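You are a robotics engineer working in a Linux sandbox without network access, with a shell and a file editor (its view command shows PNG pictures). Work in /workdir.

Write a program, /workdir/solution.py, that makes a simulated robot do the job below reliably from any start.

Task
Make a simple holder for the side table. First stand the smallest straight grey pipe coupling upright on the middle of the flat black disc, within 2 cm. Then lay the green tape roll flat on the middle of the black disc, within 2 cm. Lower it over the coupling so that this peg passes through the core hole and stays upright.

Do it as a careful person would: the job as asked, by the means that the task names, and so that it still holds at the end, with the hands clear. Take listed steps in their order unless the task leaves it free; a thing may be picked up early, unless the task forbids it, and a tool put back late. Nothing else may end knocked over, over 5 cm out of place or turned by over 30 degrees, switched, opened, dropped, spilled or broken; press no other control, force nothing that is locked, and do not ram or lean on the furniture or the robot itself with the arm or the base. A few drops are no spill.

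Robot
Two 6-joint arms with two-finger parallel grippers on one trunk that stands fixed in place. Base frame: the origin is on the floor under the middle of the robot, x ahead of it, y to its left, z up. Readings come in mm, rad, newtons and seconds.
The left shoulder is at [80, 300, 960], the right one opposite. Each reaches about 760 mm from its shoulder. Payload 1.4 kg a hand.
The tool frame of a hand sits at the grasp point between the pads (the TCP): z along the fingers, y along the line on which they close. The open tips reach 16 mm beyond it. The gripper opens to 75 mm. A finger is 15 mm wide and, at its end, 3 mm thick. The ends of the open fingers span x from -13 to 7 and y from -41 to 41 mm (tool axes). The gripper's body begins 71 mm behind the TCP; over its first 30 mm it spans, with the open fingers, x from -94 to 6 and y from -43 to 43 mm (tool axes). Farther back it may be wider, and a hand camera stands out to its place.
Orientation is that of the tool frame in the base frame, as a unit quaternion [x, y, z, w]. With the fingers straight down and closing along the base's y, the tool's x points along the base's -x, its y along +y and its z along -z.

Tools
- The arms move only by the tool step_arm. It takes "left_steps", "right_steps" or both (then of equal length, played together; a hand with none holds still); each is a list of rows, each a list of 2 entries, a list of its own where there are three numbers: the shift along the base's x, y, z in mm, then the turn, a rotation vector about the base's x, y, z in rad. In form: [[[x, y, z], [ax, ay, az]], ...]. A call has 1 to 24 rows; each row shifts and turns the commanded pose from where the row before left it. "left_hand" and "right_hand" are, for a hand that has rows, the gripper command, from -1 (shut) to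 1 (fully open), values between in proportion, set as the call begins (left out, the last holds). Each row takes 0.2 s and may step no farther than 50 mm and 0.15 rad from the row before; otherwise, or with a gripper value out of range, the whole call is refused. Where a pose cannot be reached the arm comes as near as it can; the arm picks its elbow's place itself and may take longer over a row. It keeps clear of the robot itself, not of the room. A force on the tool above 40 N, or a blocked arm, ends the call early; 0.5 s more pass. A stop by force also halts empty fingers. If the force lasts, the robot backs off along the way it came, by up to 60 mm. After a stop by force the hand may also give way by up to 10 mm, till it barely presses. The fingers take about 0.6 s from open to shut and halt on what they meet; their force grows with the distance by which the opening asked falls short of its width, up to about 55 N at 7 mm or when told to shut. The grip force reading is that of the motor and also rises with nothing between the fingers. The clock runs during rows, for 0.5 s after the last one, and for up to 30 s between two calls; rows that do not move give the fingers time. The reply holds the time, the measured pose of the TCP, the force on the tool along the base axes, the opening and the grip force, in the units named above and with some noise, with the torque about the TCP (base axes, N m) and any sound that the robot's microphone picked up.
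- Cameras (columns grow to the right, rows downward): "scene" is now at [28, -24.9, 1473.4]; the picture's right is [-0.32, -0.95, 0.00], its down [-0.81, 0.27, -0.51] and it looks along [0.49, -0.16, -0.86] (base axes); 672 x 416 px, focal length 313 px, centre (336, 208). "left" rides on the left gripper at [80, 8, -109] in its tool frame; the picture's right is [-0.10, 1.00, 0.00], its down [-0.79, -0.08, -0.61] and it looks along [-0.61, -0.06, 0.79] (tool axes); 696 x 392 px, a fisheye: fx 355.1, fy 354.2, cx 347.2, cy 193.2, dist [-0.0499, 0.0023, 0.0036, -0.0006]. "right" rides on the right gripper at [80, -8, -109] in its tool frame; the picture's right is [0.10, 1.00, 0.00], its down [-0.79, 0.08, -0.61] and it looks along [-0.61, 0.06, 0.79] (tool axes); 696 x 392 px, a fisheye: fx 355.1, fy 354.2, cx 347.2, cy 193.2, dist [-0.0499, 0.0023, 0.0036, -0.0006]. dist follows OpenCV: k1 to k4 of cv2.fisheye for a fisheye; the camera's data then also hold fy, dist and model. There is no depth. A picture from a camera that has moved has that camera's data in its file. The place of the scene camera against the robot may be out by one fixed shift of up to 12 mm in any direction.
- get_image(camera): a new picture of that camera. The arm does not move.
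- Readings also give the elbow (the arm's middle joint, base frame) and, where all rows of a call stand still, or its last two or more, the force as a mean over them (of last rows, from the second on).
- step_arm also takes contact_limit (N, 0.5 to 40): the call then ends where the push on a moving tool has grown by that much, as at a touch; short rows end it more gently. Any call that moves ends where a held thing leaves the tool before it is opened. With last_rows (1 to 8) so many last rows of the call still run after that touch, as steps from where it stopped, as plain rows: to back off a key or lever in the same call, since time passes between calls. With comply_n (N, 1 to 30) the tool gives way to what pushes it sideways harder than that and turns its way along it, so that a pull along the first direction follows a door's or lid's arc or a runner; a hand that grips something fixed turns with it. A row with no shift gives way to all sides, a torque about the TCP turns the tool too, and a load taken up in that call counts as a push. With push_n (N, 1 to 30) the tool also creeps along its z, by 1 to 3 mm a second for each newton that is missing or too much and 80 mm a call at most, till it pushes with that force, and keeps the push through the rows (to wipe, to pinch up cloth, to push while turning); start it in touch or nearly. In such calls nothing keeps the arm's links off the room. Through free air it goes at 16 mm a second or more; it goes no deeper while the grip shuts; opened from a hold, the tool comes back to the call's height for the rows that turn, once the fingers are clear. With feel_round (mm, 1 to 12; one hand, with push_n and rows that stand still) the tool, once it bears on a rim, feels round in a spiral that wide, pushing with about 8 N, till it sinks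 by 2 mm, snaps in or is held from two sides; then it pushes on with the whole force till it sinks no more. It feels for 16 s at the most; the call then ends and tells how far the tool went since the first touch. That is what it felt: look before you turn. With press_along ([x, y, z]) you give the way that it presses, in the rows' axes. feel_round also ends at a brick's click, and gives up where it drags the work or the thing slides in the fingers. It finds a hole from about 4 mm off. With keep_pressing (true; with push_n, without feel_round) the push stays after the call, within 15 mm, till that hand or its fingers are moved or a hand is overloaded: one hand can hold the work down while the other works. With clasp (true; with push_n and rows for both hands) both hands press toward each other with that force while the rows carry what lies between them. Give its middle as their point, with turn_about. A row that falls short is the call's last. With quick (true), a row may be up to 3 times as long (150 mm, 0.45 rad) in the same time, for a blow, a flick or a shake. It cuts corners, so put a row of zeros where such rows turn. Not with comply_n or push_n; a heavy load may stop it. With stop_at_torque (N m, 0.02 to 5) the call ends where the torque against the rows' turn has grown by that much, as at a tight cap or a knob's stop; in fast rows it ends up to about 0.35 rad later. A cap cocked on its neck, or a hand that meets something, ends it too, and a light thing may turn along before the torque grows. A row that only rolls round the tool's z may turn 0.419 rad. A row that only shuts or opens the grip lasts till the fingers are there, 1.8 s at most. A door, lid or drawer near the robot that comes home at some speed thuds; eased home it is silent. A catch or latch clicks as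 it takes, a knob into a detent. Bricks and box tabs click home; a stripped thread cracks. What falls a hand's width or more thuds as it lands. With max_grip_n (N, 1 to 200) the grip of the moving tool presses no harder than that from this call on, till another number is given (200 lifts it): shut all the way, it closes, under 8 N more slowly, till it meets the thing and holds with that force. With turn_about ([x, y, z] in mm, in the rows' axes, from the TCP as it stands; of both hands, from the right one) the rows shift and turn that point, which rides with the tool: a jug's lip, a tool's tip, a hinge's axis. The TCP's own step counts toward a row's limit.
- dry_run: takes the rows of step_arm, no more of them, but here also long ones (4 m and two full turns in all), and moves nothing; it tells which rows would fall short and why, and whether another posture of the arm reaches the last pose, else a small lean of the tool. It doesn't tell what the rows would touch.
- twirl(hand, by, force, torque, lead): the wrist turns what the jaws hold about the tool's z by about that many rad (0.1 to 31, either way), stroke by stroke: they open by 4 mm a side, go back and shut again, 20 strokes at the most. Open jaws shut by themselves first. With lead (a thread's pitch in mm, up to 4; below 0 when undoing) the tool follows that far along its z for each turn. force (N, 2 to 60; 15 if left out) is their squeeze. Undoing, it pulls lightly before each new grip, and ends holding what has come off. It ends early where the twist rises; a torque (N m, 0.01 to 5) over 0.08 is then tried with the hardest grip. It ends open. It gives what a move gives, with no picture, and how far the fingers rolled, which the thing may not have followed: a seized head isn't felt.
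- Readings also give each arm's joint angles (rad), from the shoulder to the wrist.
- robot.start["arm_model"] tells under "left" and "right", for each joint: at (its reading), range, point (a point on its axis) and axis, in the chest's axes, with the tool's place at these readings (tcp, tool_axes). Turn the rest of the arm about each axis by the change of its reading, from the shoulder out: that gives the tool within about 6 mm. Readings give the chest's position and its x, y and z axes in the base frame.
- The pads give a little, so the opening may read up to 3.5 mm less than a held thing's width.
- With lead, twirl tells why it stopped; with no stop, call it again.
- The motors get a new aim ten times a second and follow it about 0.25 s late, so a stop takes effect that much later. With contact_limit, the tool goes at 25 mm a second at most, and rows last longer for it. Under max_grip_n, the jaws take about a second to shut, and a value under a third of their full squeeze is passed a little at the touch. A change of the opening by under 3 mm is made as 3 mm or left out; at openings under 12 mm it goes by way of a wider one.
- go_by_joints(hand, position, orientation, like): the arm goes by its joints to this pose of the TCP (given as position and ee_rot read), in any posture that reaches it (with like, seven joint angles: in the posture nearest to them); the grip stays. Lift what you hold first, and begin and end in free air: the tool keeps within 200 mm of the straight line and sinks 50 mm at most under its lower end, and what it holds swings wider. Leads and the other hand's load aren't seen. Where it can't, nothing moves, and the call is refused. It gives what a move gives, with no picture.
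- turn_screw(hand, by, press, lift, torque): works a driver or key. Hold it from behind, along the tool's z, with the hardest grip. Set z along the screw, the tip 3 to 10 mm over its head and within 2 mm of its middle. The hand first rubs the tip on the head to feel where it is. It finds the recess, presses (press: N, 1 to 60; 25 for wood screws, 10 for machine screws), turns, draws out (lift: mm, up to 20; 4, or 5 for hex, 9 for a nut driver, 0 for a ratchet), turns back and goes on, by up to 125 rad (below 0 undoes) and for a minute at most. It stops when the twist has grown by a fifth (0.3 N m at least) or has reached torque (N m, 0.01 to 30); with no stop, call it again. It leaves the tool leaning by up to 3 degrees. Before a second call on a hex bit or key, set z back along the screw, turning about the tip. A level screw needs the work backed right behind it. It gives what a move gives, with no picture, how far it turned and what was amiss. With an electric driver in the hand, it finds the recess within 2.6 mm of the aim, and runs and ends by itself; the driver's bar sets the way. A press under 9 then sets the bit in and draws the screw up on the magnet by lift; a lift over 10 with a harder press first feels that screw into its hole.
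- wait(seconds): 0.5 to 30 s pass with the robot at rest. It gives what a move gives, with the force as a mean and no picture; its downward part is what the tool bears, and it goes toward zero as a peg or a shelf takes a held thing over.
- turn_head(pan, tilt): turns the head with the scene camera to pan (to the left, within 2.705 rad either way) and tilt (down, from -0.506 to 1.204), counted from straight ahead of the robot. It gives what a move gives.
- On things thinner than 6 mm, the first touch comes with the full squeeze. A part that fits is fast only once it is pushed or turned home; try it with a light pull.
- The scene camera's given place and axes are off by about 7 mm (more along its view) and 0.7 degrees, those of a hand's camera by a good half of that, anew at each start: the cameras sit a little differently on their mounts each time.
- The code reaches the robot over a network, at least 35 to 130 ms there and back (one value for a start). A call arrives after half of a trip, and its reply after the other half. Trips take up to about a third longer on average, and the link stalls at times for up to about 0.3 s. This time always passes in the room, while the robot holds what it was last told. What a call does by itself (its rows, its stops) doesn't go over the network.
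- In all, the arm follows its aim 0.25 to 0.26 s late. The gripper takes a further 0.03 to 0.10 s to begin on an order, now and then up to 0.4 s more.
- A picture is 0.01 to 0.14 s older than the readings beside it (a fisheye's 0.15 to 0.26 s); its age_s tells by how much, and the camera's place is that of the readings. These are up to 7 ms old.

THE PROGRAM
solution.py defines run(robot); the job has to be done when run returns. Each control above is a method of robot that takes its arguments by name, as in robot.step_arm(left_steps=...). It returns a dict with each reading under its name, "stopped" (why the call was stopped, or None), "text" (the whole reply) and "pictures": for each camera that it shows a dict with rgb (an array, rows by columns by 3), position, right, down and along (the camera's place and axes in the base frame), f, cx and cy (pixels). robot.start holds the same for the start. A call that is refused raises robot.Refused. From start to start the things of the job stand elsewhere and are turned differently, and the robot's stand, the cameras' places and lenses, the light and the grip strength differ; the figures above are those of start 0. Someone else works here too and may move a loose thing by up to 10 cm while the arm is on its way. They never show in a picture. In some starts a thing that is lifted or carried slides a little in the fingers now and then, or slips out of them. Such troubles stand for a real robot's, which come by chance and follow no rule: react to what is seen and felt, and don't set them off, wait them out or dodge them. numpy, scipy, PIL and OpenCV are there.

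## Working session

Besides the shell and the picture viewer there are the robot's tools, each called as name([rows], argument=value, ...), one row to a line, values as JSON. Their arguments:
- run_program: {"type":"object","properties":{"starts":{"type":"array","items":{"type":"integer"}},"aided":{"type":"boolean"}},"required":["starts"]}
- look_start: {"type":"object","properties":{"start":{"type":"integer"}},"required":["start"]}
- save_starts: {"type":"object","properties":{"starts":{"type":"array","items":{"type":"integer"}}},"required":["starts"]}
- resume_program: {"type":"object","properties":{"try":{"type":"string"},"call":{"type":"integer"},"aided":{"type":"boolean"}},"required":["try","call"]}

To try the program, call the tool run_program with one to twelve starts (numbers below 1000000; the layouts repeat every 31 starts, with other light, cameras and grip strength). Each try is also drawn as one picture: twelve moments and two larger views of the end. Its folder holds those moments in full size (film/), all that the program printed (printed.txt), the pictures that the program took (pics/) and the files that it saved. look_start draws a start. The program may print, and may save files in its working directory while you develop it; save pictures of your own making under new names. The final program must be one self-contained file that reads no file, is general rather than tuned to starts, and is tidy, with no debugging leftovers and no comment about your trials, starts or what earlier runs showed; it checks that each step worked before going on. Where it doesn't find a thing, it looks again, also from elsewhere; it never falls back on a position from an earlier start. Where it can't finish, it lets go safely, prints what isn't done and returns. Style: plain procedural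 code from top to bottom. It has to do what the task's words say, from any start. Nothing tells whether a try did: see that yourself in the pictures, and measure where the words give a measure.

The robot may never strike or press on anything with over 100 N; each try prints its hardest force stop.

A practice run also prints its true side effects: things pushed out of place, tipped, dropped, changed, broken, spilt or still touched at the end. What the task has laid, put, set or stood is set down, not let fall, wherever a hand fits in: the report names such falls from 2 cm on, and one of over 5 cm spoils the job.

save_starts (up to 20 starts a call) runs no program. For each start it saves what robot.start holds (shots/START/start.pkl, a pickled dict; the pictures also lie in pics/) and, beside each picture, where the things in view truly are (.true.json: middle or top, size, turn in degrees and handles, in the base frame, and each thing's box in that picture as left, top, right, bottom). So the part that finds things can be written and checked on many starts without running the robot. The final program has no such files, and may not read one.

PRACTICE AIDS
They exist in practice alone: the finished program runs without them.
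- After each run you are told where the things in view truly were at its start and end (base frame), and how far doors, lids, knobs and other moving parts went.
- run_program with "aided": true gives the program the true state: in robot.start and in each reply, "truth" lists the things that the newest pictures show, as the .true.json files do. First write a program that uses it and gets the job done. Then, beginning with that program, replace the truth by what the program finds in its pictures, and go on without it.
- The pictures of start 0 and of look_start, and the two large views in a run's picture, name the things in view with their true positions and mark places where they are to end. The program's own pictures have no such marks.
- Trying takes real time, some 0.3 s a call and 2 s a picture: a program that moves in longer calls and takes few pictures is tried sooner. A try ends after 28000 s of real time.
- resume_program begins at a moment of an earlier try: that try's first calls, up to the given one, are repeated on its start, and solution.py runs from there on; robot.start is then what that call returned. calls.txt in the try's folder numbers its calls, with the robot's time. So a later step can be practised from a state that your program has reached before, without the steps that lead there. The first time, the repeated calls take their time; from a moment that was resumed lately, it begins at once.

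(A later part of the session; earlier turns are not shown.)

```bash
cd /workdir/dev; cat p5_task.py
```

```text
# ---------------------------------------------------------------- looking around

CRUISE_HEIGHT = 135.0
PARK = np.array([260.0, 400.0, 990.0])
SEARCH_PLACES = [np.array([x, y, 0.0]) for y in (90, -90, 270, -270) for x in (590, 720)]


def within_reach(hand, position, axes):
    """The position, drawn back toward the shoulder until the arm reaches it with ease."""
    back = -10 * flat(bearing(hand, position))
    while slack(hand, position, axes) < 30 and apart(position, hand["shoulder"]) > 200:
        position = position + back
    return position


def travel(hand, position, axes):
    """Goes up and over everything to above a position, or as near as the hand reaches with ease."""
    height = hand["top"] + CRUISE_HEIGHT
    if hand["at"][2] < height - 25:
        move_to(hand, TCP, within_reach(hand, np.array([*hand["at"][:2], height]), hand["axes"]), hand["axes"], near=15)
    move_to(hand, TCP, within_reach(hand, np.array([*position[:2], height]), axes), axes, near=15)


def park(hands, but=None):
    """Takes the hands out of the head camera's view and out of each other's way."""
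    for hand in hands:
        position = PARK * [1, np.sign(hand["shoulder"][1]), 1]
        if hand is not but and apart(hand["at"], position) > 40:
            travel(hand, position, tool_axes(bearing(hand, position), 10 * DEG))


def nearest_hand(hands, point):
    return min(hands, key=lambda hand: apart(hand["shoulder"], point))


def look_at(hands, hand, point):
    """Goes to where the hand's camera looks down on a point of the table, and gives that view."""
    park(hands, but=hand)
    heading = bearing(hand, point)
    travel(hand, point - 120 * flat(heading), tool_axes(heading, 25 * DEG))
    set_opening(hand, FULL_OPENING)
    picture = take_picture(hand)
    measure_mount(hand, picture)
    return look(hand, picture)


def seek_loose(view, name, foot, spread, rise):
    """Finds the roll or the peg, which may be standing or fallen."""
    found = [seek(view, new_thing(name, foot), spread, rise, least=0.5)]
    if name == "peg" and not (found[0] and found[0]["share"] > 0.8):
        found += [seek(view, new_thing("fallen peg", foot, heading), spread, rise, yaw=20 * DEG, least=0.62)
                  for heading in np.arange(0, 180, 20) * DEG]
    return max(filter(None, found), key=lambda thing: thing["share"], default=None)


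def inspect_disc(hands, hand, table):
    """Looks closely at the disc and at what is on it, and corrects the map."""
    view = look_at(hands, hand, table["disc"]["foot"])
    disc = find_disc(hand, view, new_thing("disc", foot_for(hand, table, table["disc"])), 70, 5 * DEG)
    if disc is None or disc["share"] < 0.6:
        raise Setback(f"the {hand['side']} camera doesn't show the disc")
    shift = (disc["foot"] - table["disc"]["foot"]) * [1, 1, 0]
    hand["top"], table["disc"] = disc["foot"][2], disc
    table["clutter"][:, :2] += shift[:2]
    table["edge"] += shift[0]
    for name in table.keys() & {"roll", "peg"}:
        table[name] = new_thing(name, table[name]["foot"] + shift)

    face = disc["foot"] + DISC_FACE * UP
    roll, peg = seek(view, new_thing("roll", face), 30, 0, tilt=0.3 * DEG), None
    if roll:
        table["roll"] = dict(roll, seen=True)
        peg = seek(view, dict(new_thing("peg", roll["foot"]), sunk=HEIGHT["roll"]), 4, 0, tilt=0.3 * DEG)
    if peg is None and seek(view, new_thing("peg", face), 25, 0, tilt=0.3 * DEG, least=0.5):
        peg = seek_loose(view, "peg", face, 25, 0)
    if peg:
        table["peg"] = {"kind": peg["kind"], "foot": peg["foot"], "axes": peg["axes"], "seen": True}


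def inspect_thing(hands, table, name):
    """Looks closely at the peg or the roll. If it isn't where the map has it, the table is searched."""
    if table.get(name, {}).get("seen"):
        return
    for place in ([table[name]["foot"]] if name in table else []) + SEARCH_PLACES:
        hand = nearest_hand(hands, place)
        view = look_at(hands, hand, place)
        for spread, least in ((40, 0.55), (130, 0.7)):
            found = seek_loose(view, name, np.array([*place[:2], hand["top"]]), spread, 15)
            if found and found["share"] > least:
                table[name] = dict(found, seen=True)
                return
    raise Setback(f"the {name} isn't found")


# ---------------------------------------------------------------- picking and placing

def find_again(hand, thing, spread, rise):
    found = seek(look(hand), thing, spread, rise, least=0.5)
    if found is None:
        hand["blind"].append((thing["foot"], hand["axes"]))
        raise Setback(f"the {thing['kind']} isn't seen where it was")
    return found


def check_grip(hand):
    kind = hand["load"]["kind"]
    widths = {"peg": [28], "fallen peg": [28, 38.5], "roll": [60.5]}[kind]
    if min(abs(hand["opening"] - width) for width in widths) > 3.5:
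        raise Setback(f"the {kind} isn't in the fingers")


def pick_up(plan, table, thing):
    """Closes in on the thing, looking again at each stage, and grips it."""
    hand, kind, axes = plan["hand"], thing["kind"], plan["pick_axes"]
    back, height = backward(axes), grip_height(kind, plan["tilt"])
    thing = dict(thing, foot=foot_for(hand, table, thing))
    travel(hand, thing["foot"] + 80 * back, axes)
    set_opening(hand, OPEN_FOR[kind])
    for behind, above, near, spread, rise in ((80, 50, 10, 45, 25), (25, 28, 5, 20, 10), (0, 12, 3, 10, 6)):
        move_to(hand, GRIP_POINT, thing["foot"] + behind * back + (height + above) * UP, axes, near)
        thing = find_again(hand, thing, spread, rise)
    for _ in range(4):
        move_to(hand, GRIP_POINT, thing["foot"] + height * UP, axes, near=2)
        thing = find_again(hand, thing, 8, 5)
        if (abs(thing["foot"] + height * UP - place_of(hand, GRIP_POINT)) < 3).all():
            break
    set_opening(hand, 0, max_grip_n=40)
    hand["load"], hand["source"] = to_tool(hand, thing), (thing["foot"], axes)
    hand["load"] = moved(hand["load"], shift=-middle(hand["load"]) * [0, 1, 0])
    check_grip(hand)


def load_foot(hand):
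    return place_of(hand, hand["load"]["foot"])


def camera_dip(hand, axes):
    """How far the camera would reach below the table's top with the load standing on the disc."""
    return CAMERA_BALL[3] + 1 - DISC_FACE - (axes @ (CAMERA_BALL[:3] - hand["load"]["foot"]))[2]


def move_load(hand, foot, axes, near=5.0):
    """Moves the load's foot to a place, with tool axes near the given ones that hold it upright.

    A load that has turned in the fingers is left leaning a little rather than have the camera hang low.
    """
    axes = rotation(turn_onto(axes @ hand["load"]["axes"][:, 2], UP)) @ axes
    axes = rotation(np.clip(camera_dip(hand, axes) / 2.3, 0, 8) * DEG * unit(np.cross(UP, axes[:, 2]))) @ axes
    move_to(hand, hand["load"]["foot"], foot, axes, near)
    check_grip(hand)


def lower_load(hand, foot):
    """Lowers the load over the disc, stopping before the camera would touch the table."""
    lowest = hand["top"] + DISC_FACE + camera_dip(hand, hand["axes"]) - 1
    lower(hand, hand["load"]["foot"], np.array([*foot[:2], max(foot[2], lowest)]))
    check_grip(hand)


def carry(hand, table, foot, axes):
    """Carries the load until it is over foot, no higher than what lies on the way calls for."""
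    load, start, start_axes = hand["load"], load_foot(hand), hand["axes"]
    shares = np.linspace(0, 1, 12)[:, None]
    way_axes = rotation(shares * turn_between(start_axes, axes)) @ start_axes
    way = (start + shares * (foot - start)) * [1, 1, 0] - way_axes @ load["foot"]
    radius = RADIUS[load["kind"]]
    balls = np.vstack([hand_balls(hand["opening"]), [*load["foot"] + radius * load["axes"][:, 2], radius]])
    for height in np.maximum(hand["top"] + np.array([32, 45, 60, 80, 110, 150]), start[2]):
        gaps = room(hand, obstacles(table, [load["kind"].split()[-1]]), way + height * UP, way_axes, balls)
        if gaps.min() > np.clip(gaps[0] - 1, 3, 12):
            break
    back = -flat(bearing(hand, start)) * 0.7 * max(0, 30 + 0.5 * (height - start[2]) - slack(hand, hand["at"], start_axes))
    move_load(hand, np.array([*start[:2], height]) + back, start_axes, near=8)
    look(hand)
    start = load_foot(hand)
    legs = int(apart(start, foot) // 110 + 1)
    for share in np.arange(1, legs + 1) / legs:
        point = start + share * (foot - start)
        move_load(hand, np.array([*point[:2], height]), rotation(share * turn_between(start_axes, axes)) @ start_axes, near=10)


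def let_go(hand):
    """Opens the fingers and draws them up and back from the thing."""
    set_opening(hand, OPEN_FOR[hand["load"]["kind"]])
    hand["load"], back = None, backward(hand["axes"])
    step(hand, 12 * UP + (4 * back if slack(hand, hand["at"], hand["axes"]) < 20 else 0))
    step(hand, 40 * UP + 35 * back)


def set_on_table(hand, foot):
    """Lowers the load until the table bears it, and lets go."""
    look(hand)
    lower(hand, hand["load"]["foot"], foot - 25 * UP)
    if load_foot(hand)[2] > foot[2] + 20:
        raise Setback(f"the {hand['load']['kind']} doesn't come down on the table")
    let_go(hand)


def shift_thing(plan, table):
    carry(plan["hand"], table, plan["goal"], plan["place_axes"])
    set_on_table(plan["hand"], plan["goal"])


def right_peg(plan, table):
    hand, foot, axes = plan["hand"], plan["goal"], plan["place_axes"]
    carry(hand, table, foot, tool_axes(bearing(hand, foot), RIGHTING_TILT))
    travel(hand, foot, axes)
    hand["load"], hand["source"] = as_peg(hand["load"], np.array(CAMERA_BALL[:3])), (foot, axes)
    look(hand)
    move_load(hand, foot + 28 * UP, axes)
    set_on_table(hand, foot)


# ---------------------------------------------------------------- the two steps of the job

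NEAR_MIDDLE, LIMIT = 16.0, 19.0


def follow_disc(hand, table, view):
    """Finds the disc again from a hand that is on its way to it, also if it has been moved."""
    disc = find_disc(hand, view, table["disc"], 25, 0.7 * DEG) or find_disc(hand, view, table["disc"], 130, 0.7 * DEG)
    if disc is None:
        raise Setback("the disc isn't where it was")
    table["disc"], hand["top"] = disc, disc["foot"][2]
    return disc["foot"]


def stand_peg(plan, table):
    hand, axes = plan["hand"], plan["place_axes"]
    table["disc"] = new_thing("disc", foot_for(hand, table, table["disc"]))
    aim = plan["goal"] - table["disc"]["foot"]
    carry(hand, table, plan["goal"] + 70 * backward(axes), axes)
    goal = follow_disc(hand, table, look(hand)) + aim
    for _ in range(4):
        move_load(hand, goal + 22 * UP + 4 * backward(axes), axes)
        before, goal = goal, follow_disc(hand, table, look(hand)) + aim
        if apart(before, goal) > 10:
            continue
        line_up(hand, hand["load"]["foot"], goal + 12 * UP)
        for _ in range(2):
            lower_load(hand, goal)
            goal = follow_disc(hand, table, look(hand)) + aim
            if load_foot(hand)[2] < goal[2] + 4:
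                break
        if load_foot(hand)[2] < goal[2] + 11 and apart(load_foot(hand), goal - aim) < min(apart(aim, TCP) + 5, NEAR_MIDDLE - 1):
            let_go(hand)
            return
    raise Setback("the peg doesn't come down on the middle of the disc")


def follow_peg(hand, table):
    """Measures where the peg stands, in the same picture that shows how the roll is held."""
    view, offset = look(hand), table["peg"]["foot"] - table["disc"]["foot"]
    centre = follow_disc(hand, table, view)
    table["peg"] = new_thing("peg", centre + offset)
    if load_foot(hand)[2] < centre[2] + DISC_FACE + HEIGHT["peg"] - 4:
        return table["peg"]["foot"]
    peg = seek(view, table["peg"], 8, 0, tilt=0.3 * DEG, least=0.45)
    if peg is None or apart(peg["foot"], centre) > LIMIT:
        raise Setback("the peg isn't standing on the middle of the disc")
    table["peg"] = new_thing("peg", [*peg["foot"][:2], centre[2] + DISC_FACE])
    return table["peg"]["foot"]


def thread_roll(plan, table):
    hand, axes, tall = plan["hand"], plan["place_axes"], HEIGHT["peg"]
    table["disc"] = new_thing("disc", foot_for(hand, table, table["disc"]))
    table["peg"], offset = new_thing("peg", plan["goal"]), plan["goal"] - table["disc"]["foot"]
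    carry(hand, table, plan["goal"] + 90 * backward(axes), axes)
    foot = follow_disc(hand, table, look(hand)) + offset
    move_load(hand, foot + 65 * backward(axes) + (tall + 22) * UP, axes)
    foot = follow_disc(hand, table, look(hand)) + offset
    table["peg"] = new_thing("peg", foot)
    for _ in range(4):
        move_load(hand, foot + (tall + 22) * UP, axes)
        for gap in (17, 6):
            lower_load(hand, foot + (tall + gap) * UP)
            for _ in range(3):
                foot = follow_peg(hand, table)
                miss = apart(load_foot(hand), foot)
                if load_foot(hand)[2] > foot[2] + tall + 1:
                    line_up(hand, hand["load"]["foot"], foot + (tall + gap - 2) * UP)
                if miss < 2.5:
                    break
        for _ in range(2):
            lower_load(hand, foot)
            if load_foot(hand)[2] > foot[2] + tall - 5:
                break
            look(hand)
            if load_foot(hand)[2] < foot[2] + 5:
                break
        if load_foot(hand)[2] < foot[2] + 15:
            let_go(hand)
            return
    raise Setback("the roll doesn't go over the peg")


# ---------------------------------------------------------------- the whole job

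JOBS = {"stand": stand_peg, "thread": thread_roll, "shift": shift_thing, "right": right_peg}
ROUNDS, MOST_SETBACKS = 20, 9


def put_back(hand, table):
    """Takes the load up, clear of the peg if that is near, and back to where it came from."""
    foot, axes = hand["source"]
    if apart(load_foot(hand), foot) > 15:
        height = load_foot(hand)[2] + 10
        if hand["load"]["kind"] == "roll" and apart(load_foot(hand), table["disc"]["foot"]) < 110:
            height = max(height, hand["top"] + DISC_FACE + HEIGHT["peg"] + 25)
        move_load(hand, np.array([*load_foot(hand)[:2], height]), hand["axes"], near=8)
        travel(hand, foot, axes)
        move_load(hand, foot + 25 * UP, axes)


def put_down(hand, table):
    lower(hand, hand["load"]["foot"], np.array([*load_foot(hand)[:2], hand["top"] - 25]))


def recover(hand, table):
    """After a setback: sets down what the hand still holds, if it can where it was, and lets go."""
    for action in (put_back, put_down, None):
        try:
            take_readings(hand, hand["robot"].wait(seconds=1.5))
            if action is None:
                let_go(hand)
            elif hand["opening"] > 15:
                action(hand, table)
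        except Setback as trouble:
            print(f"While letting go: {trouble}.")


def next_move(hands, table):
    """Which thing to move next and whether it only has to go aside; None once the holder is finished."""
    inspect_thing(hands, table, "peg")
    peg, roll, centre = table["peg"], table.get("roll"), table["disc"]["foot"]
    if peg["kind"] == "peg":
        if roll and roll.get("seen") and apart(roll["foot"], peg["foot"]) < 6:
            return None if max(apart(peg["foot"], centre), apart(roll["foot"], centre)) < LIMIT else ("roll", True)
        if apart(peg["foot"], centre) < NEAR_MIDDLE:
            return "roll", False
    return ("roll", True) if roll and apart(roll["foot"], centre) < 70 else ("peg", False)


def run(robot):
    hands = [new_hand(robot, side) for side in ("left", "right")]
    table, setbacks, peg_stands = None, 0, False
    for _ in range(ROUNDS):
        try:
            park(hands)
            table = survey(robot, setbacks)
            near = nearest_hand(hands, table["disc"]["foot"])
            for hand in [other for other in hands if other is not near and other["mount"] is None] + [near]:
                inspect_disc(hands, hand, table)
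            move = next_move(hands, table)
            if move is None:
                park(hands)
                print("Done: the coupling stands on the middle of the disc, with the roll around it.")
                return
            name, aside = move
            peg_stands = name == "roll" and not aside
            inspect_thing(hands, table, name)
            plan = choose_plan(hands, table, name, aside)
            park(hands, but=plan["hand"])
            pick_up(plan, table, table[name])
            JOBS[plan["job"]](plan, table)
        except Setback as trouble:
            print(f"Setback: {trouble}.")
            setbacks += 1
            for hand in hands:
                if hand["load"]:
                    recover(hand, table)
            if setbacks == MOST_SETBACKS:
                break
    try:
        park(hands)
    except Setback as trouble:
        print(f"While drawing back: {trouble}.")
    print("Not done: " + ("" if peg_stands else "the coupling doesn't stand on the middle of the disc, and ")
          + "the roll doesn't lie around the coupling.")
```

```bash
cd /workdir; ls runs; cat runs/010_start13/printed.txt; grep -v "^    " runs/010_start13/dev.txt | cut -c1-220 | head -150
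```

```text
003_start2
004_start2
004_start4
005_start0
006_start13
006_start2
006_start26
006_start29
006_start4
006_start9
007_start5
008_start1
008_start13
008_start18
008_start26
008_start29
008_start3
008_start6
008_start8
009_start13
010_start13
[16] PLAN right shift fallen peg cost 22.9 tilt 40 [614. -26.] -> [554.  50.]
[21] Setback: the fallen peg isn't seen where it was.
[34] PLAN right right fallen peg cost 26.4 tilt 54 [613. -26.] -> [ 552. -350.]
[43] Setback: the fallen peg isn't seen where it was.
[57] PLAN right shift fallen peg cost 31.2 tilt 40 [615. -25.] -> [554.  50.]
[62] Setback: the fallen peg isn't seen where it was.
[75] PLAN left shift fallen peg cost 34.4 tilt 48 [614. -26.] -> [552. 100.]
[131] PLAN left right fallen peg cost 9.0 tilt 54 [554. 106.] -> [552. 250.]
[195] PLAN left stand peg cost 2.3 tilt 60 [551. 252.] -> [723.  97.]
[253] PLAN left thread roll cost 4.2 tilt 58 [560. -76.] -> [722.  96.]
[324] Done: the coupling stands on the middle of the disc, with the roll around it.
[324] cpu 61 pics 61
scene {'disc': array([732. ,  67.4, 841. ]), 'edge': 478.0, 'roll': array([559.3, -97.2, 841. ]), 'peg': array([614.7, -43.8, 841. ]), 'clutter': 215}
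  pic 2 disc foot [739.   87.8 868.3] moved [ 6.9 20.4  8.3] lean [3.3 0.2] share 0.95 120 err [ 7.  -6.4  9.4] tilt 0
  pic 2 roll foot [745.2  99.1 865.9] moved [ 5.8 19.  -0. ] lean [-0.  0.] share 0.04 3 err [185.2 170.1   6.4] tilt 0
  pic 2 peg foot [747.9  85.2 866. ] moved [8.6 5.1 0. ] lean [0. 0.] share 0.11 10 err [131.9 105.2  10.6] tilt 92
inspected right lean [ 2.7  1.4 -1.3] top 859.9 mount [  87.4   -2.4 -114.9] 70.0
  pic 3 disc foot [737.8  90.8 873.6] moved [-1.6 10.7 13.6] lean [-2.1 -1.9] share 0.99 121 err [ 5.6 -3.1 14.7] tilt 0
  pic 3 roll foot [728.4  77.3 870.3] moved [ -5.1 -18.3  -0. ] lean [0. 0.] share 0.02 2 err [168.4 148.3  10.8] tilt 0
  pic 3 peg foot [749.8  90.5 870.3] moved [16.3 -5.  -0. ] lean [ 0. -0.] share 0.15 13 err [133.8 110.5  14.9] tilt 92
inspected left lean [-1.3  2.4  0.6] top 864.3 mount [  82.2    7.5 -109.8] 71.0
  pic 4 peg foot [654.4   0.3 846.3] moved [ 38.3  16.  -13.7] lean [0.3 0.1] share 0.21 18 err [38.4 20.2 -9.1] tilt 92
  pic 4 fallen peg foot [614.  -25.6 862.1] moved [-2.1 -9.9  2.2] lean [ 0.6 -0.5] share 0.72 63 yaw 42 err [-2.1 -5.8  1.1] tilt 92
  pic 4 fallen peg foot [614.  -25.7 862.1] moved [ -2.1 -10.    2.2] lean [ 0.5 -0.6] share 0.72 63 yaw 42 err [-2.1 -5.8  1.1] tilt 92
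  pic 4 fallen peg foot [614.  -25.6 862.1] moved [-2.1 -9.9  2.2] lean [ 0.7 -0.4] share 0.72 63 yaw 42 err [-2.1 -5.8  1.1] tilt 92
PLAN right shift fallen peg cost 22.9 tilt 40 [614. -26.] -> [554.  50.]
pick_up call 16
  pic 5 fallen peg foot [623.9 -17.6 861.6] moved [9.8 8.  1.7] lean [ 1.2 -1.2] share 0.39 34 yaw 41 err [7.6 2.1 0.6] tilt 92
Setback: the fallen peg isn't seen where it was.
scene {'disc': array([737.8,  67.4, 844.9]), 'edge': 482.0, 'roll': array([564. , -97.8, 844.9]), 'peg': array([618.8, -44.2, 844.9]), 'clutter': 187}
  pic 7 disc foot [732.5  94.9 864.4] moved [-5.3 27.4  0.1] lean [-0.  0.] share 1.00 105 err [0.5 0.9 5.5] tilt 0
  pic 7 roll foot [752.1 104.9 870.5] moved [19.5 10.   0. ] lean [ 0. -0.] share 0.08 7 err [192.1 175.9  11. ] tilt 0
  pic 7 peg foot [740.3  93.1 870.4] moved [ 7.7 -1.8 -0. ] lean [0. 0.] share 0.12 11 err [124.3 113.1  15. ] tilt 92
inspected left lean [-1.3  2.4  0.6] top 864.4 mount [  82.5    7.6 -109.8] 75.0
  pic 8 peg foot [635.  -10.7 838.3] moved [ 21.6   6.  -21.7] lean [-0.2 -0.5] share 0.31 28 err [ 18.9   9.4 -17.1] tilt 92
  pic 8 fallen peg foot [613.1 -25.7 863.1] moved [-0.4 -9.   3.2] lean [ 0.2 -0.6] share 0.69 61 yaw 42 err [-3.1 -5.8  2.1] tilt 92
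  pic 8 fallen peg foot [613.1 -25.7 863.1] moved [-0.3 -8.9  3.2] lean [ 0.4 -0.4] share 0.68 60 yaw 42 err [-3.  -5.8  2.1] tilt 92
  pic 8 fallen peg foot [613.2 -25.6 863.1] moved [-0.3 -8.9  3.1] lean [ 0.5 -0.4] share 0.68 60 yaw 42 err [-2.9 -5.7  2.1] tilt 92
PLAN right right fallen peg cost 26.4 tilt 54 [613. -26.] -> [ 552. -350.]
pick_up call 34
  pic 9 fallen peg foot [626.7 -11.7 862.4] moved [13.6 14.   2.5] lean [-1.5  1.4] share 0.57 50 yaw 41 err [11.   8.6  1.4] tilt 92
  pic 10 fallen peg foot [624.4   5.1 857.8] moved [-2.3 16.8 -4.6] lean [-0.1 -0.1] share 0.22 19 yaw 42 err [ 8.3 25.1 -3.2] tilt 92
Setback: the fallen peg isn't seen where it was.
scene {'disc': array([730.8,  67.6, 837.8]), 'edge': 478.0, 'roll': array([558.8, -96.6, 837.8]), 'peg': array([612.3, -44.2, 837.8]), 'clutter': 215}
  pic 12 disc foot [731.5  94.7 864.8] moved [ 0.7 27.1  0.3] lean [-0.1  0.2] share 0.99 104 err [-0.5  0.7  5.9] tilt 0
  pic 12 roll foot [762.3  75.4 871.5] moved [ 30.3 -19.4   0. ] lean [-0. -0.] share 0.02 2 err [202.3 146.4  12. ] tilt 0
  pic 12 peg foot [746.   74.9 871.5] moved [ 14.  -19.9  -0. ] lean [0. 0.] share 0.18 16 err [130.   94.9  16.1] tilt 92
inspected left lean [-1.4  2.3  0.7] top 865.5 mount [  82.5    7.6 -109.8] 75.0
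  pic 13 peg foot [628.4 -13.9 863.9] moved [15.  3.  4.] lean [-0.2 -0.1] share 0.17 15 err [12.4  6.2  8.5] tilt 92
  pic 13 fallen peg foot [614.5 -25.4 861.9] moved [ 1.  -8.5  2. ] lean [ 0.6 -0.5] share 0.68 60 yaw 42 err [-1.6 -5.6  0.9] tilt 92
  pic 13 fallen peg foot [614.5 -25.4 861.9] moved [ 1.1 -8.5  2. ] lean [ 0.5 -0.5] share 0.68 60 yaw 42 err [-1.6 -5.6  0.9] tilt 92
  pic 13 fallen peg foot [614.5 -25.4 861.9] moved [ 1.  -8.5  2. ] lean [ 0.6 -0.4] share 0.68 60 yaw 42 err [-1.6 -5.6  0.9] tilt 92
PLAN right shift fallen peg cost 31.2 tilt 40 [615. -25.] -> [554.  50.]
pick_up call 57
  pic 14 fallen peg foot [615.9 -24.6 865. ] moved [1.4 0.8 5.1] lean [ 0.7 -0.6] share 0.49 43 yaw 42 err [-0.2 -4.8  4. ] tilt 92
Setback: the fallen peg isn't seen where it was.
scene {'disc': array([733.2,  67.7, 839.8]), 'edge': 478.0, 'roll': array([560.6, -97.5, 839.8]), 'peg': array([615.8, -44.3, 839.8]), 'clutter': 188}
  pic 16 disc foot [732.6  95.6 865.7] moved [-0.6 27.9  0.2] lean [ 0.1 -0.1] share 0.99 105 err [0.6 1.6 6.8] tilt 0
  pic 16 roll foot [725.   76.3 871.4] moved [ -7.3 -19.1  -0. ] lean [ 0. -0.] share 0.05 4 err [165.  147.3  11.9] tilt 0
  pic 16 peg foot [746.1  87.3 871.3] moved [13.8 -8.1 -0.1] lean [ 0. -0.] share 0.16 14 err [130.1 107.3  15.9] tilt 92
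inspected left lean [-1.4  2.3  0.7] top 865.4 mount [  82.5    7.6 -109.8] 75.0
  pic 17 peg foot [655.6   0.8 845.6] moved [ 40.7  17.4 -14.4] lean [0.4 0.2] share 0.20 18 err [39.7 20.6 -9.8] tilt 92
  pic 17 fallen peg foot [613.6 -26.2 862.5] moved [-1.3 -9.7  2.6] lean [ 1.  -0.6] share 0.62 55 yaw 42 err [-2.5 -6.5  1.5] tilt 92
  pic 17 fallen peg foot [613.6 -26.3 862.5] moved [-1.3 -9.8  2.6] lean [ 0.7 -0.8] share 0.62 55 yaw 42 err [-2.6 -6.5  1.5] tilt 92
  pic 17 fallen peg foot [613.5 -26.4 862.6] moved [-1.4 -9.8  2.7] lean [ 0.8 -0.6] share 0.62 55 yaw 42 err [-2.7 -6.6  1.6] tilt 92
PLAN left shift fallen peg cost 34.4 tilt 48 [614. -26.] -> [552. 100.]
pick_up call 76
  pic 18 fallen peg foot [615.3 -23.6 869.7] moved [1.6 2.6 4.3] lean [ 0.8 -0.4] share 0.88 63 yaw 42 err [-0.8 -3.8  8.7] tilt 92
  pic 19 fallen peg foot [613.2 -26.1 870.6] moved [-2.  -2.4  0.9] lean [ 1.  -0.6] share 0.83 60 yaw 43 err [-2.9 -6.3  9.6] tilt 92
  pic 20 fallen peg foot [612.2 -26.8 871.3] moved [-1.1 -0.7  0.7] lean [ 1.1 -0.7] share 0.78 56 yaw 44 err [-4.  -7.1 10.3] tilt 92
  pic 21 fallen peg foot [612.  -26.1 871.2] moved [-0.2  0.7 -0.1] lean [ 1.7 -1.3] share 0.89 64 yaw 44 err [-4.3 -6.5 10.2] tilt 92
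carry call 92
  pic 22 fallen peg foot [604.9 -22.1 897.8] moved [ 0.2 -0.2  0.5] lean [-2.8  1. ] share 0.93 67 yaw 43 err [-1.9 -2.4 12.7] tilt 87
  load in tool [10.9  0.5 15.2] [-73.2   0.8 -68.2] slack 31 tilt 48.5
  pic 23 fallen peg foot [550.6  99.2 896. ] moved [-0.3 -0.2  0.1] lean [ 0.2 -0.3] share 0.80 58 yaw 135 err [-2.5 -5.9  4. ] tilt 92
  load in tool [11.1  0.5 14.9] [-73.2   0.1 -68.2] slack 38 tilt 47.4
lower call 101
let_go call 116
scene {'disc': array([733.2,  67.6, 839.9]), 'edge': 478.0, 'roll': array([560. , -98. , 839.9]), 'peg': array([555. ,  80.5, 839.9]), 'clutter': 217}
  pic 25 disc foot [732.5  95.  865.4] moved [-0.7 27.5 -0. ] lean [ 0. -0.] share 1.00 107 err [0.5 1.  6.5] tilt 0
  pic 25 roll foot [744.6  88.2 871.4] moved [12.2 -6.8  0. ] lean [-0. -0.] share 0.02 2 err [184.6 159.2  11.9] tilt 0
  pic 25 peg foot [744.1 117.3 871.4] moved [11.7 22.3  0. ] lean [0. 0.] share 0.18 16 err [189.1  11.3  16. ] tilt 92
inspected left lean [-1.3  2.3  0.6] top 865.3 mount [  82.5    7.5 -109.8] 76.0
  pic 26 peg foot [523.9 115.5 878.5] moved [-30.3   7.6  13.1] lean [-1.4  0.6] share 0.24 21 err [-30.9  10.   23.1] tilt 92
  pic 26 fallen peg foot [555.2 105.6 867. ] moved [ 0.9 -2.3  1.6] lean [ 0.9 -0. ] share 0.73 64 yaw 133 err [ 0.2 -0.6  6. ] tilt 92
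  pic 26 fallen peg foot [554.  106.1 867.8] moved [-0.3 -1.9  2.4] lean [1.1 0.8] share 0.76 67 yaw 133 err [-0.8 -0.2  6.8] tilt 92
  pic 26 fallen peg foot [553.9 106.1 867.8] moved [-0.4 -1.9  2.5] lean [1. 1.] share 0.77 68 yaw 133 err [-0.9 -0.2  6.8] tilt 92
  pic 26 fallen peg foot [553.9 106.1 867.8] moved [-0.4 -1.9  2.5] lean [1. 1.] share 0.77 68 yaw 133 err [-0.9 -0.2  6.8] tilt 92
  pic 26 fallen peg foot [553.8 106.2 867.9] moved [-0.4 -1.7  2.5] lean [1.4 0.8] share 0.77 68 yaw 133 err [-1.  -0.1  6.9] tilt 92
PLAN left right fallen peg cost 9.0 tilt 54 [554. 106.] -> [552. 250.]
pick_up call 131
  pic 28 fallen peg foot [550.9 112.9 869.9] moved [-3.   6.8  4.5] lean [2.7 2.3] share 0.75 66 yaw 130 err [-3.6  6.2  8.8] tilt 92
  pic 29 fallen peg foot [552.7 104.3 868.2] moved [ 1.9 -8.7 -1.7] lean [3.9 3.3] share 0.59 52 yaw 132 err [-1.5 -2.7  7.1] tilt 92
  pic 30 fallen peg foot [550.1 105.6 869.3] moved [-2.6  1.3  1.1] lean [4.  3.3] share 0.83 53 yaw 132 err [-4.1 -1.4  8.3] tilt 92
  pic 31 fallen peg foot [550.5 105.1 869. ] moved [ 0.4 -0.5 -0.3] lean [4.  3.3] share 0.78 50 yaw 132 err [-3.7 -1.9  7.9] tilt 92
carry call 150
  pic 32 fallen peg foot [549.6 106.1 895.7] moved [-0.6  1.3 -0.8] lean [1.9 2. ] share 0.78 50 yaw 132 err [-3.9  0.7  9.7] tilt 87
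  load in tool [15.2  0.6 16.6] [-88.2  -1.3 -47. ] slack 164 tilt 59.2
  pic 33 peg foot [523.1 264.5 971.5] moved [ 1.2 -0.5  0.1] lean [ 7.8 -2.1] share 0.68 44 err [-100.6 -378.2  103.9] tilt 0
  load in tool [-6.2  1.2 27.2] [ 46.9  -1.  -88.3] slack 32 tilt 36.0
  pic 35 peg foot [553.3 247.4 893.9] moved [ 0.2 -1.1 -0.1] lean [-0.4 -0.4] share 0.78 50 err [-0.8  1.6  3.5] tilt 170
  load in tool [-7.1  1.9 26.8] [ 49.1  -2.6 -87.1] slack 30 tilt 29.2
lower call 166
let_go call 180
scene {'disc': array([733. ,  67.6, 840. ]), 'edge': 478.0, 'roll': array([559.6, -97.7, 840. ]), 'peg': array([553.3, 224.8, 840. ]), 'clutter': 218}
  pic 37 disc foot [732.5  94.9 865.7] moved [-0.5 27.3  0.4] lean [ 0.1 -0.1] share 0.99 105 err [0.5 0.9 6.8] tilt 0
  pic 37 roll foot [764.  115.2 871.5] moved [31.8 20.6  0. ] lean [-0. -0.] share 0.04 3 err [204.  186.2  12. ] tilt 0
  pic 37 peg foot [739.4  78.7 871.5] moved [  7.1 -15.9   0. ] lean [-0. -0.] share 0.18 16 err [ 188.4 -169.3   11.1] tilt 180
inspected left lean [-1.2  2.4  0.6] top 865.5 mount [  82.5    7.5 -109.8] 76.0
  pic 38 peg foot [551.1 251.9 866. ] moved [-1.4  0.1  0.5] lean [ 0.  -0.1] share 0.83 73 err [0.1 3.9 5.6] tilt 180
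PLAN left stand peg cost 2.3 tilt 60 [551. 252.] -> [723.  97.]
pick_up call 195
  pic 39 peg foot [549.6 249.6 870. ] moved [-1.5 -2.3  4.5] lean [-0.9  0.8] share 0.86 62 err [-1.1  1.9  9.5] tilt 180
  pic 40 peg foot [548.7 246.1 870.7] moved [-0.9 -3.5  0.7] lean [-1.   0.7] share 0.94 68 err [-2.  -1.6 10.3] tilt 180
  pic 41 peg foot [548.8 245.9 870.6] moved [ 0.1 -0.2 -0.1] lean [-0.8  0.3] share 1.00 72 err [-2.1 -1.8 10.2] tilt 180
  pic 42 peg foot [548.4 246.1 870.1] moved [-0.5  0.2 -0.6] lean [-0.8  0.2] share 1.00 72 err [-2.6 -1.6  9.7] tilt 180
carry call 214
  pic 43 peg foot [549.4 245.4 899. ] moved [-0.2  0.3 -0. ] lean [0.4 1.1] share 0.79 57 err [-2.2 -2.8 11.6] tilt 180
  load in tool [27.6  0.  21.9] [-88.4   0.4 -46.8] slack 219 tilt 61.0
  pic 44 peg foot [655.9 120.2 900.8] moved [-1.5  0.7 -0.5] lean [-0.7 -1.5] share 0.75 54 err [-5.6 -3.6 11.4] tilt 179
  load in tool [28.8  0.2 20.6] [-87.1   0.5 -49.1] slack 99 tilt 62.2
  pic 44 disc foot [728.7  90.7 872.9] moved [-3.5 -3.9  7.4] lean [-1.2 -0.1] share 0.73 84 err [-3.3 -3.2 14. ] tilt 0
  pic 45 peg foot [717.5  96.4 902.6] moved [ 1.7 -0.7  0.5] lean [-0.4 -1.3] share 0.81 58 err [-4.9 -4.5 12.2] tilt 180
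  load in tool [27.5  0.1 22. ] [-86.1   1.1 -50.8] slack 33 tilt 60.8
  pic 45 disc foot [727.9  90.9 873.4] moved [-0.7 -1.2  1.3] lean [ 0.5 -0.3] share 0.57 55 err [-4.1 -3.2 14.5] tilt 0
line_up call 226
lower call 228
  pic 46 peg foot [717.2  92.8 881.8] moved [-0.  -0.  -0.1] lean [-0.3  1.6] share 0.86 62 err [-4.3 -4.1 12.4] tilt 179
  load in tool [27.6  0.1 22. ] [-87.9   1.4 -47.7] slack 35 tilt 60.1
  pic 46 disc foot [728.3  90.9 873.2] moved [ 0.7  0.6 -0.2] lean [-0.2 -0.2] share 0.63 72 err [-3.8 -3.1 14.3] tilt 0
let_go call 237
scene {'disc': array([732.5,  67.5, 840.6]), 'edge': 478.0, 'roll': array([559.4, -97.4, 840.6]), 'peg': array([725.8,  72. , 840.6]), 'clutter': 216}
  pic 48 disc foot [730.2  95.7 862.4] moved [ -2.3  28.2 -10.8] lean [0.7 0.7] share 0.94 103 err [-1.8  1.6  3.5] tilt 0
  pic 48 roll foot [756.3  88.1 871.3] moved [24.4 -5.8 -0. ] lean [0. 0.] share 0.08 7 err [196.3 159.1  11.8] tilt 0
  pic 48 peg foot [722.1  96.7 871.3] moved [-9.8  2.9 -0. ] lean [-0.1  0.1] share 0.75 66 err [ 0.1 -0.2  4.9] tilt 179
  pic 48 peg foot [722.1  96.5 871.1] moved [-9.8  2.6 -0.2] lean [-0.5  0.8] share 0.80 70 err [ 0.3 -0.4  4.7] tilt 179
inspected left lean [-1.1  2.4  1. ] top 865.3 mount [  82.6    7.6 -109.7] 77.0
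  pic 49 roll foot [559.9 -75.8 859.4] moved [ 1.1 -4.8 -0.5] lean [-0.3  0.1] share 0.96 81 err [-0.1 -4.8 -0.1] tilt 0
PLAN left thread roll cost 4.2 tilt 58 [560. -76.] -> [722.  96.]
pick_up call 254
  pic 50 roll foot [555.2 -79.  872.4] moved [-4.7 -3.2  7.1] lean [-1.8  0.6] share 1.00 68 err [-4.7 -7.7 12.9] tilt 0
  pic 51 roll foot [555.8 -77.4 872.7] moved [0.6 1.6 0.3] lean [-2.1  0.6] share 0.97 66 err [-4.1 -6.1 13.2] tilt 0
  pic 52 roll foot [556.1 -77.2 872.9] moved [0.3 0.2 0.2] lean [-1.7  0.5] share 0.85 58 err [-3.8 -6.  13.4] tilt 0
  pic 53 roll foot [555.6 -78.2 872.6] moved [-0.5 -0.9 -0.3] lean [-1.8  0.7] share 0.99 67 err [-4.3 -6.9 13.1] tilt 0
carry call 270
  pic 54 roll foot [556.  -77.7 898.3] moved [-0.   0.1  0.5] lean [0.4 0.1] share 0.94 64 err [-5.  -7.7 14.8] tilt 2
  load in tool [12.6 -0.1 15.7] [-84.3   2.5 -53.7] slack 85 tilt 57.3
  pic 55 roll foot [634.8 122.9 899.4] moved [ 0.3  0.  -0.1] lean [ 0.3 -0.8] share 0.97 66 err [-2.3 -2.1 11.9] tilt 1
  load in tool [12.6 -0.  16. ] [-83.8   1.6 -54.6] slack 110 tilt 57.6
  pic 55 disc foot [730.   94.3 873.7] moved [-1.9  0.4  8.3] lean [-0.9 -0.7] share 0.83 81 err [-2.1  0.4 14.8] tilt 0
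  pic 56 roll foot [658.3 115.8 938.3] moved [ 0.2 -0.1 -0. ] lean [0.6 0.2] share 0.96 65 err [-2.6 -1.3 11.8] tilt 1
  load in tool [12.5 -0.  16.2] [-84.    1.5 -54.3] slack 75 tilt 56.8
  pic 56 disc foot [729.8  94.9 870.9] moved [ 0.4 -0.1 -1.1] lean [-0.2  0.4] share 0.72 84 err [-2.2  0.9 12. ] tilt 0
lower call 286
  pic 57 roll foot [720.9  97.9 934.1] moved [-0.1  0.  -0.1] lean [0.9 0.7] share 0.94 64 err [-1.  -1.2 13.6] tilt 1
  load in tool [12.6 -0.  16.2] [-84.2   1.5 -53.9] slack 12 tilt 56.5
  pic 57 disc foot [731.5  93.4 872.9] moved [ 1.  -1.8  1.4] lean [0.1 0. ] share 0.53 40 err [-0.5 -0.6 14. ] tilt 0
  pic 57 peg foot [720.8  95.9 879.4] moved [-0.8  0.   0.5] lean [-0.   0.1] share 0.85 61 err [-1.2 -1.1 13. ] tilt 179
line_up call 290
lower call 293
  pic 58 roll foot [719.8  96.2 918.2] moved [-0.1  0.   0.2] lean [0.8 1. ] share 0.97 66 err [-2.  -2.9 13.7] tilt 2
  load in tool [12.5 -0.  16. ] [-83.9   1.5 -54.5] slack 14 tilt 55.8
```

run_program(starts=[5,7,10,11,12,14,15,16,17,19,20,21], aided=true)

```text
start 5: the program ran to its end; ended at 253 s after 180 calls; force stops 0; side effects: none; picture: runs/011_start5/film.png
truly, at the start (base frame, mm): pipe coupling middle [544.0, 370.0, 880.0], turned -82.0 degrees; reactor disc middle [703.0, 285.0, 863.0], turned -145.0 degrees; insulating tape middle [653.0, 79.0, 869.0], turned 79.0 degrees; thread tape middle [730.0, -35.0, 868.0], turned -180.0 degrees
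truly, at the end (base frame, mm): pipe coupling middle [704.0, 284.0, 886.0], turned -91.0 degrees; reactor disc middle [703.0, 285.0, 863.0], turned -145.0 degrees; insulating tape middle [703.0, 284.0, 876.0], turned 100.0 degrees
[19] PLAN left stand peg cost 0.9 tilt 52 [543. 373.] -> [705. 289.]
[81] PLAN left thread roll cost 1.1 tilt 54 [656.  84.] -> [703. 288.]
[89] Setback: the roll isn't seen where it was.
[102] PLAN left thread roll cost 1.1 tilt 54 [605.  92.] -> [703. 288.]
[180] Done: the coupling stands on the middle of the disc, with the roll around it.
[180] cpu 38 pics 33

start 7: the program ran to its end; ended at 331 s after 228 calls; force stops 0; side effects: none; picture: runs/011_start7/film.png
truly, at the start (base frame, mm): pipe coupling middle [535.0, 165.0, 880.0], turned -12.0 degrees; reactor disc middle [687.0, 106.0, 863.0], turned -24.0 degrees; insulating tape middle [595.0, -234.0, 869.0], turned -49.0 degrees; thread tape middle [730.0, -203.0, 868.0], turned -180.0 degrees
truly, at the end (base frame, mm): pipe coupling middle [687.0, 106.0, 886.0], turned -15.0 degrees; reactor disc middle [687.0, 106.0, 863.0], turned -24.0 degrees; insulating tape middle [687.0, 105.0, 876.0], turned -24.0 degrees
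[19] PLAN left stand peg cost 1.3 tilt 54 [535. 165.] -> [688. 103.]
[78] PLAN right shift roll cost 1.6 tilt 38 [ 595. -229.] -> [ 533. -150.]
[97] Setback: the right hand was stopped: stopped in row 2 (right hand): the held thing left the tool; the commanded pose is now the measured one.
[116] PLAN right shift roll cost 1.6 tilt 38 [ 595. -226.] -> [ 530. -150.]
[124] Setback: the roll isn't seen where it was.
[137] PLAN left thread roll cost 8.8 tilt 58 [ 565. -182.] -> [688. 101.]
[228] Done: the coupling stands on the middle of the disc, with the roll around it.
[228] cpu 52 pics 41

start 10: the program ran to its end; ended at 229 s after 170 calls; force stops 0; side effects: none; picture: runs/011_start10/film.png
truly, at the start (base frame, mm): pipe coupling middle [587.0, 255.0, 880.0], turned -156.0 degrees; reactor disc middle [647.0, 79.0, 863.0], turned 119.0 degrees; insulating tape middle [681.0, -161.0, 869.0], turned -17.0 degrees; thread tape middle [708.0, -250.0, 868.0], turned -180.0 degrees
truly, at the end (base frame, mm): pipe coupling middle [649.0, 78.0, 886.0], turned -177.0 degrees; reactor disc middle [647.0, 79.0, 863.0], turned 119.0 degrees; insulating tape middle [649.0, 79.0, 876.0], turned 17.0 degrees
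[19] PLAN left stand peg cost 0.3 tilt 46 [587. 253.] -> [646.  73.]
[28] Setback: the peg isn't seen where it was.
[40] PLAN left stand peg cost 1.4 tilt 46 [651. 202.] -> [646.  75.]
[99] PLAN right thread roll cost 9.2 tilt 56 [ 683. -166.] -> [647.  72.]
[170] Done: the coupling stands on the middle of the disc, with the roll around it.
[170] cpu 31 pics 34

start 11: the program ran to its end; ended at 210 s after 163 calls; force stops 0; side effects: none; picture: runs/011_start11/film.png
truly, at the start (base frame, mm): pipe coupling middle [523.0, 45.0, 880.0], turned 102.0 degrees; reactor disc middle [747.0, -164.0, 863.0], turned -150.0 degrees; insulating tape middle [520.0, -214.0, 869.0], turned 156.0 degrees; thread tape middle [730.0, -387.0, 868.0], turned -180.0 degrees; parts tray middle [720.0, 570.0, 915.0], turned -177.0 degrees; pipe elbow middle [786.0, 495.0, 883.0], turned -167.0 degrees
truly, at the end (base frame, mm): pipe coupling middle [737.0, -165.0, 886.0], turned 77.0 degrees; reactor disc middle [747.0, -164.0, 863.0], turned -150.0 degrees; insulating tape middle [738.0, -165.0, 876.0], turned 156.0 degrees
[20] PLAN right stand peg cost 1.9 tilt 58 [523.  55.] -> [ 738. -160.]
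[80] PLAN right thread roll cost 3.0 tilt 58 [ 520. -213.] -> [ 739. -163.]
[163] Done: the coupling stands on the middle of the disc, with the roll around it.
[163] cpu 24 pics 29

start 12: the program ran to its end; ended at 251 s after 176 calls; force stops 0; side effects: none; picture: runs/011_start12/film.png
truly, at the start (base frame, mm): pipe coupling middle [670.0, 65.0, 880.0], turned -141.0 degrees; reactor disc middle [572.0, -112.0, 863.0], turned -111.0 degrees; insulating tape middle [559.0, -329.0, 869.0], turned -175.0 degrees; thread tape middle [730.0, -446.0, 868.0], turned -180.0 degrees
truly, at the end (base frame, mm): pipe coupling middle [574.0, -114.0, 886.0], turned -163.0 degrees; reactor disc middle [572.0, -112.0, 863.0], turned -111.0 degrees; insulating tape middle [574.0, -113.0, 876.0], turned -151.0 degrees
[20] PLAN left stand peg cost 1.2 tilt 54 [669.  63.] -> [ 575. -112.]
[30] Setback: the peg isn't seen where it was.
[44] PLAN left stand peg cost 1.7 tilt 56 [720. 150.] -> [ 576. -112.]
[100] PLAN right thread roll cost 0.0 tilt 38 [ 560. -334.] -> [ 576. -114.]
[176] Done: the coupling stands on the middle of the disc, with the roll around it.
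[176] cpu 29 pics 32

start 14: the program ran to its end; ended at 229 s after 170 calls; force stops 0; side effects: none; picture: runs/011_start14/film.png
truly, at the start (base frame, mm): pipe coupling middle [649.0, 377.0, 880.0], turned 166.0 degrees; reactor disc middle [741.0, 180.0, 863.0], turned -167.0 degrees; insulating tape middle [603.0, -3.0, 869.0], turned -150.0 degrees; thread tape middle [730.0, -61.0, 868.0], turned -180.0 degrees
truly, at the end (base frame, mm): pipe coupling middle [739.0, 178.0, 886.0], turned 151.0 degrees; reactor disc middle [741.0, 180.0, 863.0], turned -167.0 degrees; insulating tape middle [741.0, 178.0, 876.0], turned -131.0 degrees
[19] PLAN left stand peg cost 3.5 tilt 60 [650. 378.] -> [736. 185.]
[79] PLAN left thread roll cost 10.2 tilt 56 [602.  -4.] -> [737. 183.]
[170] Done: the coupling stands on the middle of the disc, with the roll around it.
[170] cpu 34 pics 30

start 15: the program ran to its end; ended at 257 s after 195 calls; force stops 0; side effects: none; picture: runs/011_start15/film.png
truly, at the start (base frame, mm): pipe coupling middle [604.0, 56.0, 880.0], turned -7.0 degrees; reactor disc middle [706.0, -108.0, 863.0], turned -139.0 degrees; insulating tape middle [686.0, -353.0, 869.0], turned -154.0 degrees; thread tape middle [780.0, -384.0, 868.0], turned -180.0 degrees
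truly, at the end (base frame, mm): pipe coupling middle [708.0, -105.0, 886.0], turned -22.0 degrees; reactor disc middle [706.0, -108.0, 863.0], turned -139.0 degrees; insulating tape middle [708.0, -106.0, 876.0], turned -133.0 degrees
[20] PLAN right stand peg cost 2.5 tilt 60 [604.  55.] -> [ 705. -110.]
[29] Setback: the peg isn't seen where it was.
[41] PLAN right stand peg cost 2.3 tilt 60 [568. -32.] -> [ 705. -110.]
[111] PLAN right thread roll cost 6.3 tilt 56 [ 687. -352.] -> [ 706. -111.]
[195] Done: the coupling stands on the middle of the disc, with the roll around it.
[195] cpu 33 pics 37

start 16: the program ran to its end; ended at 241 s after 179 calls; force stops 0; side effects: none; picture: runs/011_start16/film.png
truly, at the start (base frame, mm): pipe coupling middle [532.0, 168.0, 880.0], turned -66.0 degrees; reactor disc middle [685.0, 73.0, 863.0], turned -95.0 degrees; insulating tape middle [572.0, -81.0, 869.0], turned -134.0 degrees; thread tape middle [683.0, -250.0, 868.0], turned -180.0 degrees
truly, at the end (base frame, mm): pipe coupling middle [689.0, 73.0, 886.0], turned -59.0 degrees; reactor disc middle [685.0, 73.0, 863.0], turned -95.0 degrees; insulating tape middle [687.0, 74.0, 876.0], turned -117.0 degrees
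[19] PLAN left stand peg cost 1.8 tilt 58 [534. 175.] -> [687.  77.]
[28] Setback: the peg isn't seen where it was.
[40] PLAN left stand peg cost 1.8 tilt 58 [548.  75.] -> [687.  78.]
[100] PLAN left thread roll cost 4.0 tilt 56 [573. -81.] -> [688.  76.]
[179] Done: the coupling stands on the middle of the disc, with the roll around it.
[179] cpu 28 pics 32

start 17: the program ran to its end; ended at 414 s after 244 calls; force stops 0; side effects: none; picture: runs/011_start17/film.png
truly, at the start (base frame, mm): pipe coupling middle [592.0, 325.0, 880.0], turned 16.0 degrees; reactor disc middle [643.0, 150.0, 863.0], turned 83.0 degrees; insulating tape middle [555.0, -111.0, 869.0], turned -127.0 degrees; thread tape middle [730.0, -151.0, 868.0], turned -180.0 degrees
truly, at the end (base frame, mm): pipe coupling middle [646.0, 151.0, 886.0], turned -5.0 degrees; reactor disc middle [643.0, 150.0, 863.0], turned 83.0 degrees; insulating tape middle [647.0, 150.0, 876.0], turned -103.0 degrees
[19] PLAN left stand peg cost 0.0 tilt 40 [593. 323.] -> [642. 140.]
[28] Setback: the peg isn't seen where it was.
[40] PLAN left stand peg cost 0.0 tilt 40 [549. 364.] -> [642. 141.]
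[106] PLAN left thread roll cost 0.3 tilt 46 [ 556. -110.] -> [645. 140.]
[236] Setback: the peg isn't found.
[244] Done: the coupling stands on the middle of the disc, with the roll around it.
[244] cpu 114 pics 46

start 19: the program ran to its end; ended at 210 s after 155 calls; force stops 0; side effects: none; picture: runs/011_start19/film.png
truly, at the start (base frame, mm): pipe coupling middle [573.0, 409.0, 880.0], turned -57.0 degrees; reactor disc middle [575.0, 172.0, 863.0], turned 174.0 degrees; insulating tape middle [516.0, 33.0, 869.0], turned -91.0 degrees; thread tape middle [730.0, -120.0, 868.0], turned -180.0 degrees
truly, at the end (base frame, mm): pipe coupling middle [576.0, 172.0, 886.0], turned -84.0 degrees; reactor disc middle [575.0, 172.0, 863.0], turned 174.0 degrees; insulating tape middle [576.0, 172.0, 876.0], turned -74.0 degrees
[10] Setback: the right camera doesn't show the disc.
[21] PLAN left stand peg cost 0.0 tilt 38 [572. 415.] -> [576. 170.]
[79] PLAN left thread roll cost 0.2 tilt 38 [517.  27.] -> [576. 169.]
[155] Done: the coupling stands on the middle of the disc, with the roll around it.
[155] cpu 25 pics 28

start 20: the program ran to its end; ended at 305 s after 226 calls; force stops 0; side effects: none; picture: runs/011_start20/film.png
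truly, at the start (base frame, mm): pipe coupling middle [512.0, 228.0, 880.0], turned -172.0 degrees; reactor disc middle [719.0, 47.0, 863.0], turned -165.0 degrees; insulating tape middle [560.0, -251.0, 869.0], turned 76.0 degrees; thread tape middle [730.0, -322.0, 868.0], turned -180.0 degrees
truly, at the end (base frame, mm): pipe coupling middle [709.0, 49.0, 886.0], turned 177.0 degrees; reactor disc middle [719.0, 47.0, 863.0], turned -165.0 degrees; insulating tape middle [708.0, 49.0, 876.0], turned 111.0 degrees
[19] PLAN left stand peg cost 2.7 tilt 62 [512. 230.] -> [710.  50.]
[80] PLAN right shift roll cost 5.8 tilt 38 [ 561. -246.] -> [ 528. -150.]
[145] PLAN left thread roll cost 5.8 tilt 58 [ 533. -142.] -> [710.  48.]
[226] Done: the coupling stands on the middle of the disc, with the roll around it.
[226] cpu 41 pics 40

start 21: the program ran to its end; ended at 201 s after 156 calls; force stops 0; side effects: none; picture: runs/011_start21/film.png
truly, at the start (base frame, mm): pipe coupling middle [669.0, 362.0, 880.0], turned -68.0 degrees; reactor disc middle [620.0, 214.0, 863.0], turned 59.0 degrees; insulating tape middle [550.0, -81.0, 869.0], turned 92.0 degrees; thread tape middle [730.0, -69.0, 868.0], turned -180.0 degrees; pipe coupling middle [691.0, 679.0, 892.0], turned -176.0 degrees
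truly, at the end (base frame, mm): pipe coupling middle [621.0, 211.0, 886.0], turned -103.0 degrees; reactor disc middle [620.0, 214.0, 863.0], turned 59.0 degrees; insulating tape middle [620.0, 212.0, 876.0], turned 122.0 degrees
[19] PLAN left stand peg cost 1.1 tilt 42 [674. 363.] -> [621. 207.]
[78] PLAN left thread roll cost 0.2 tilt 44 [553. -97.] -> [620. 205.]
[156] Done: the coupling stands on the middle of the disc, with the roll around it.
[156] cpu 22 pics 27
```

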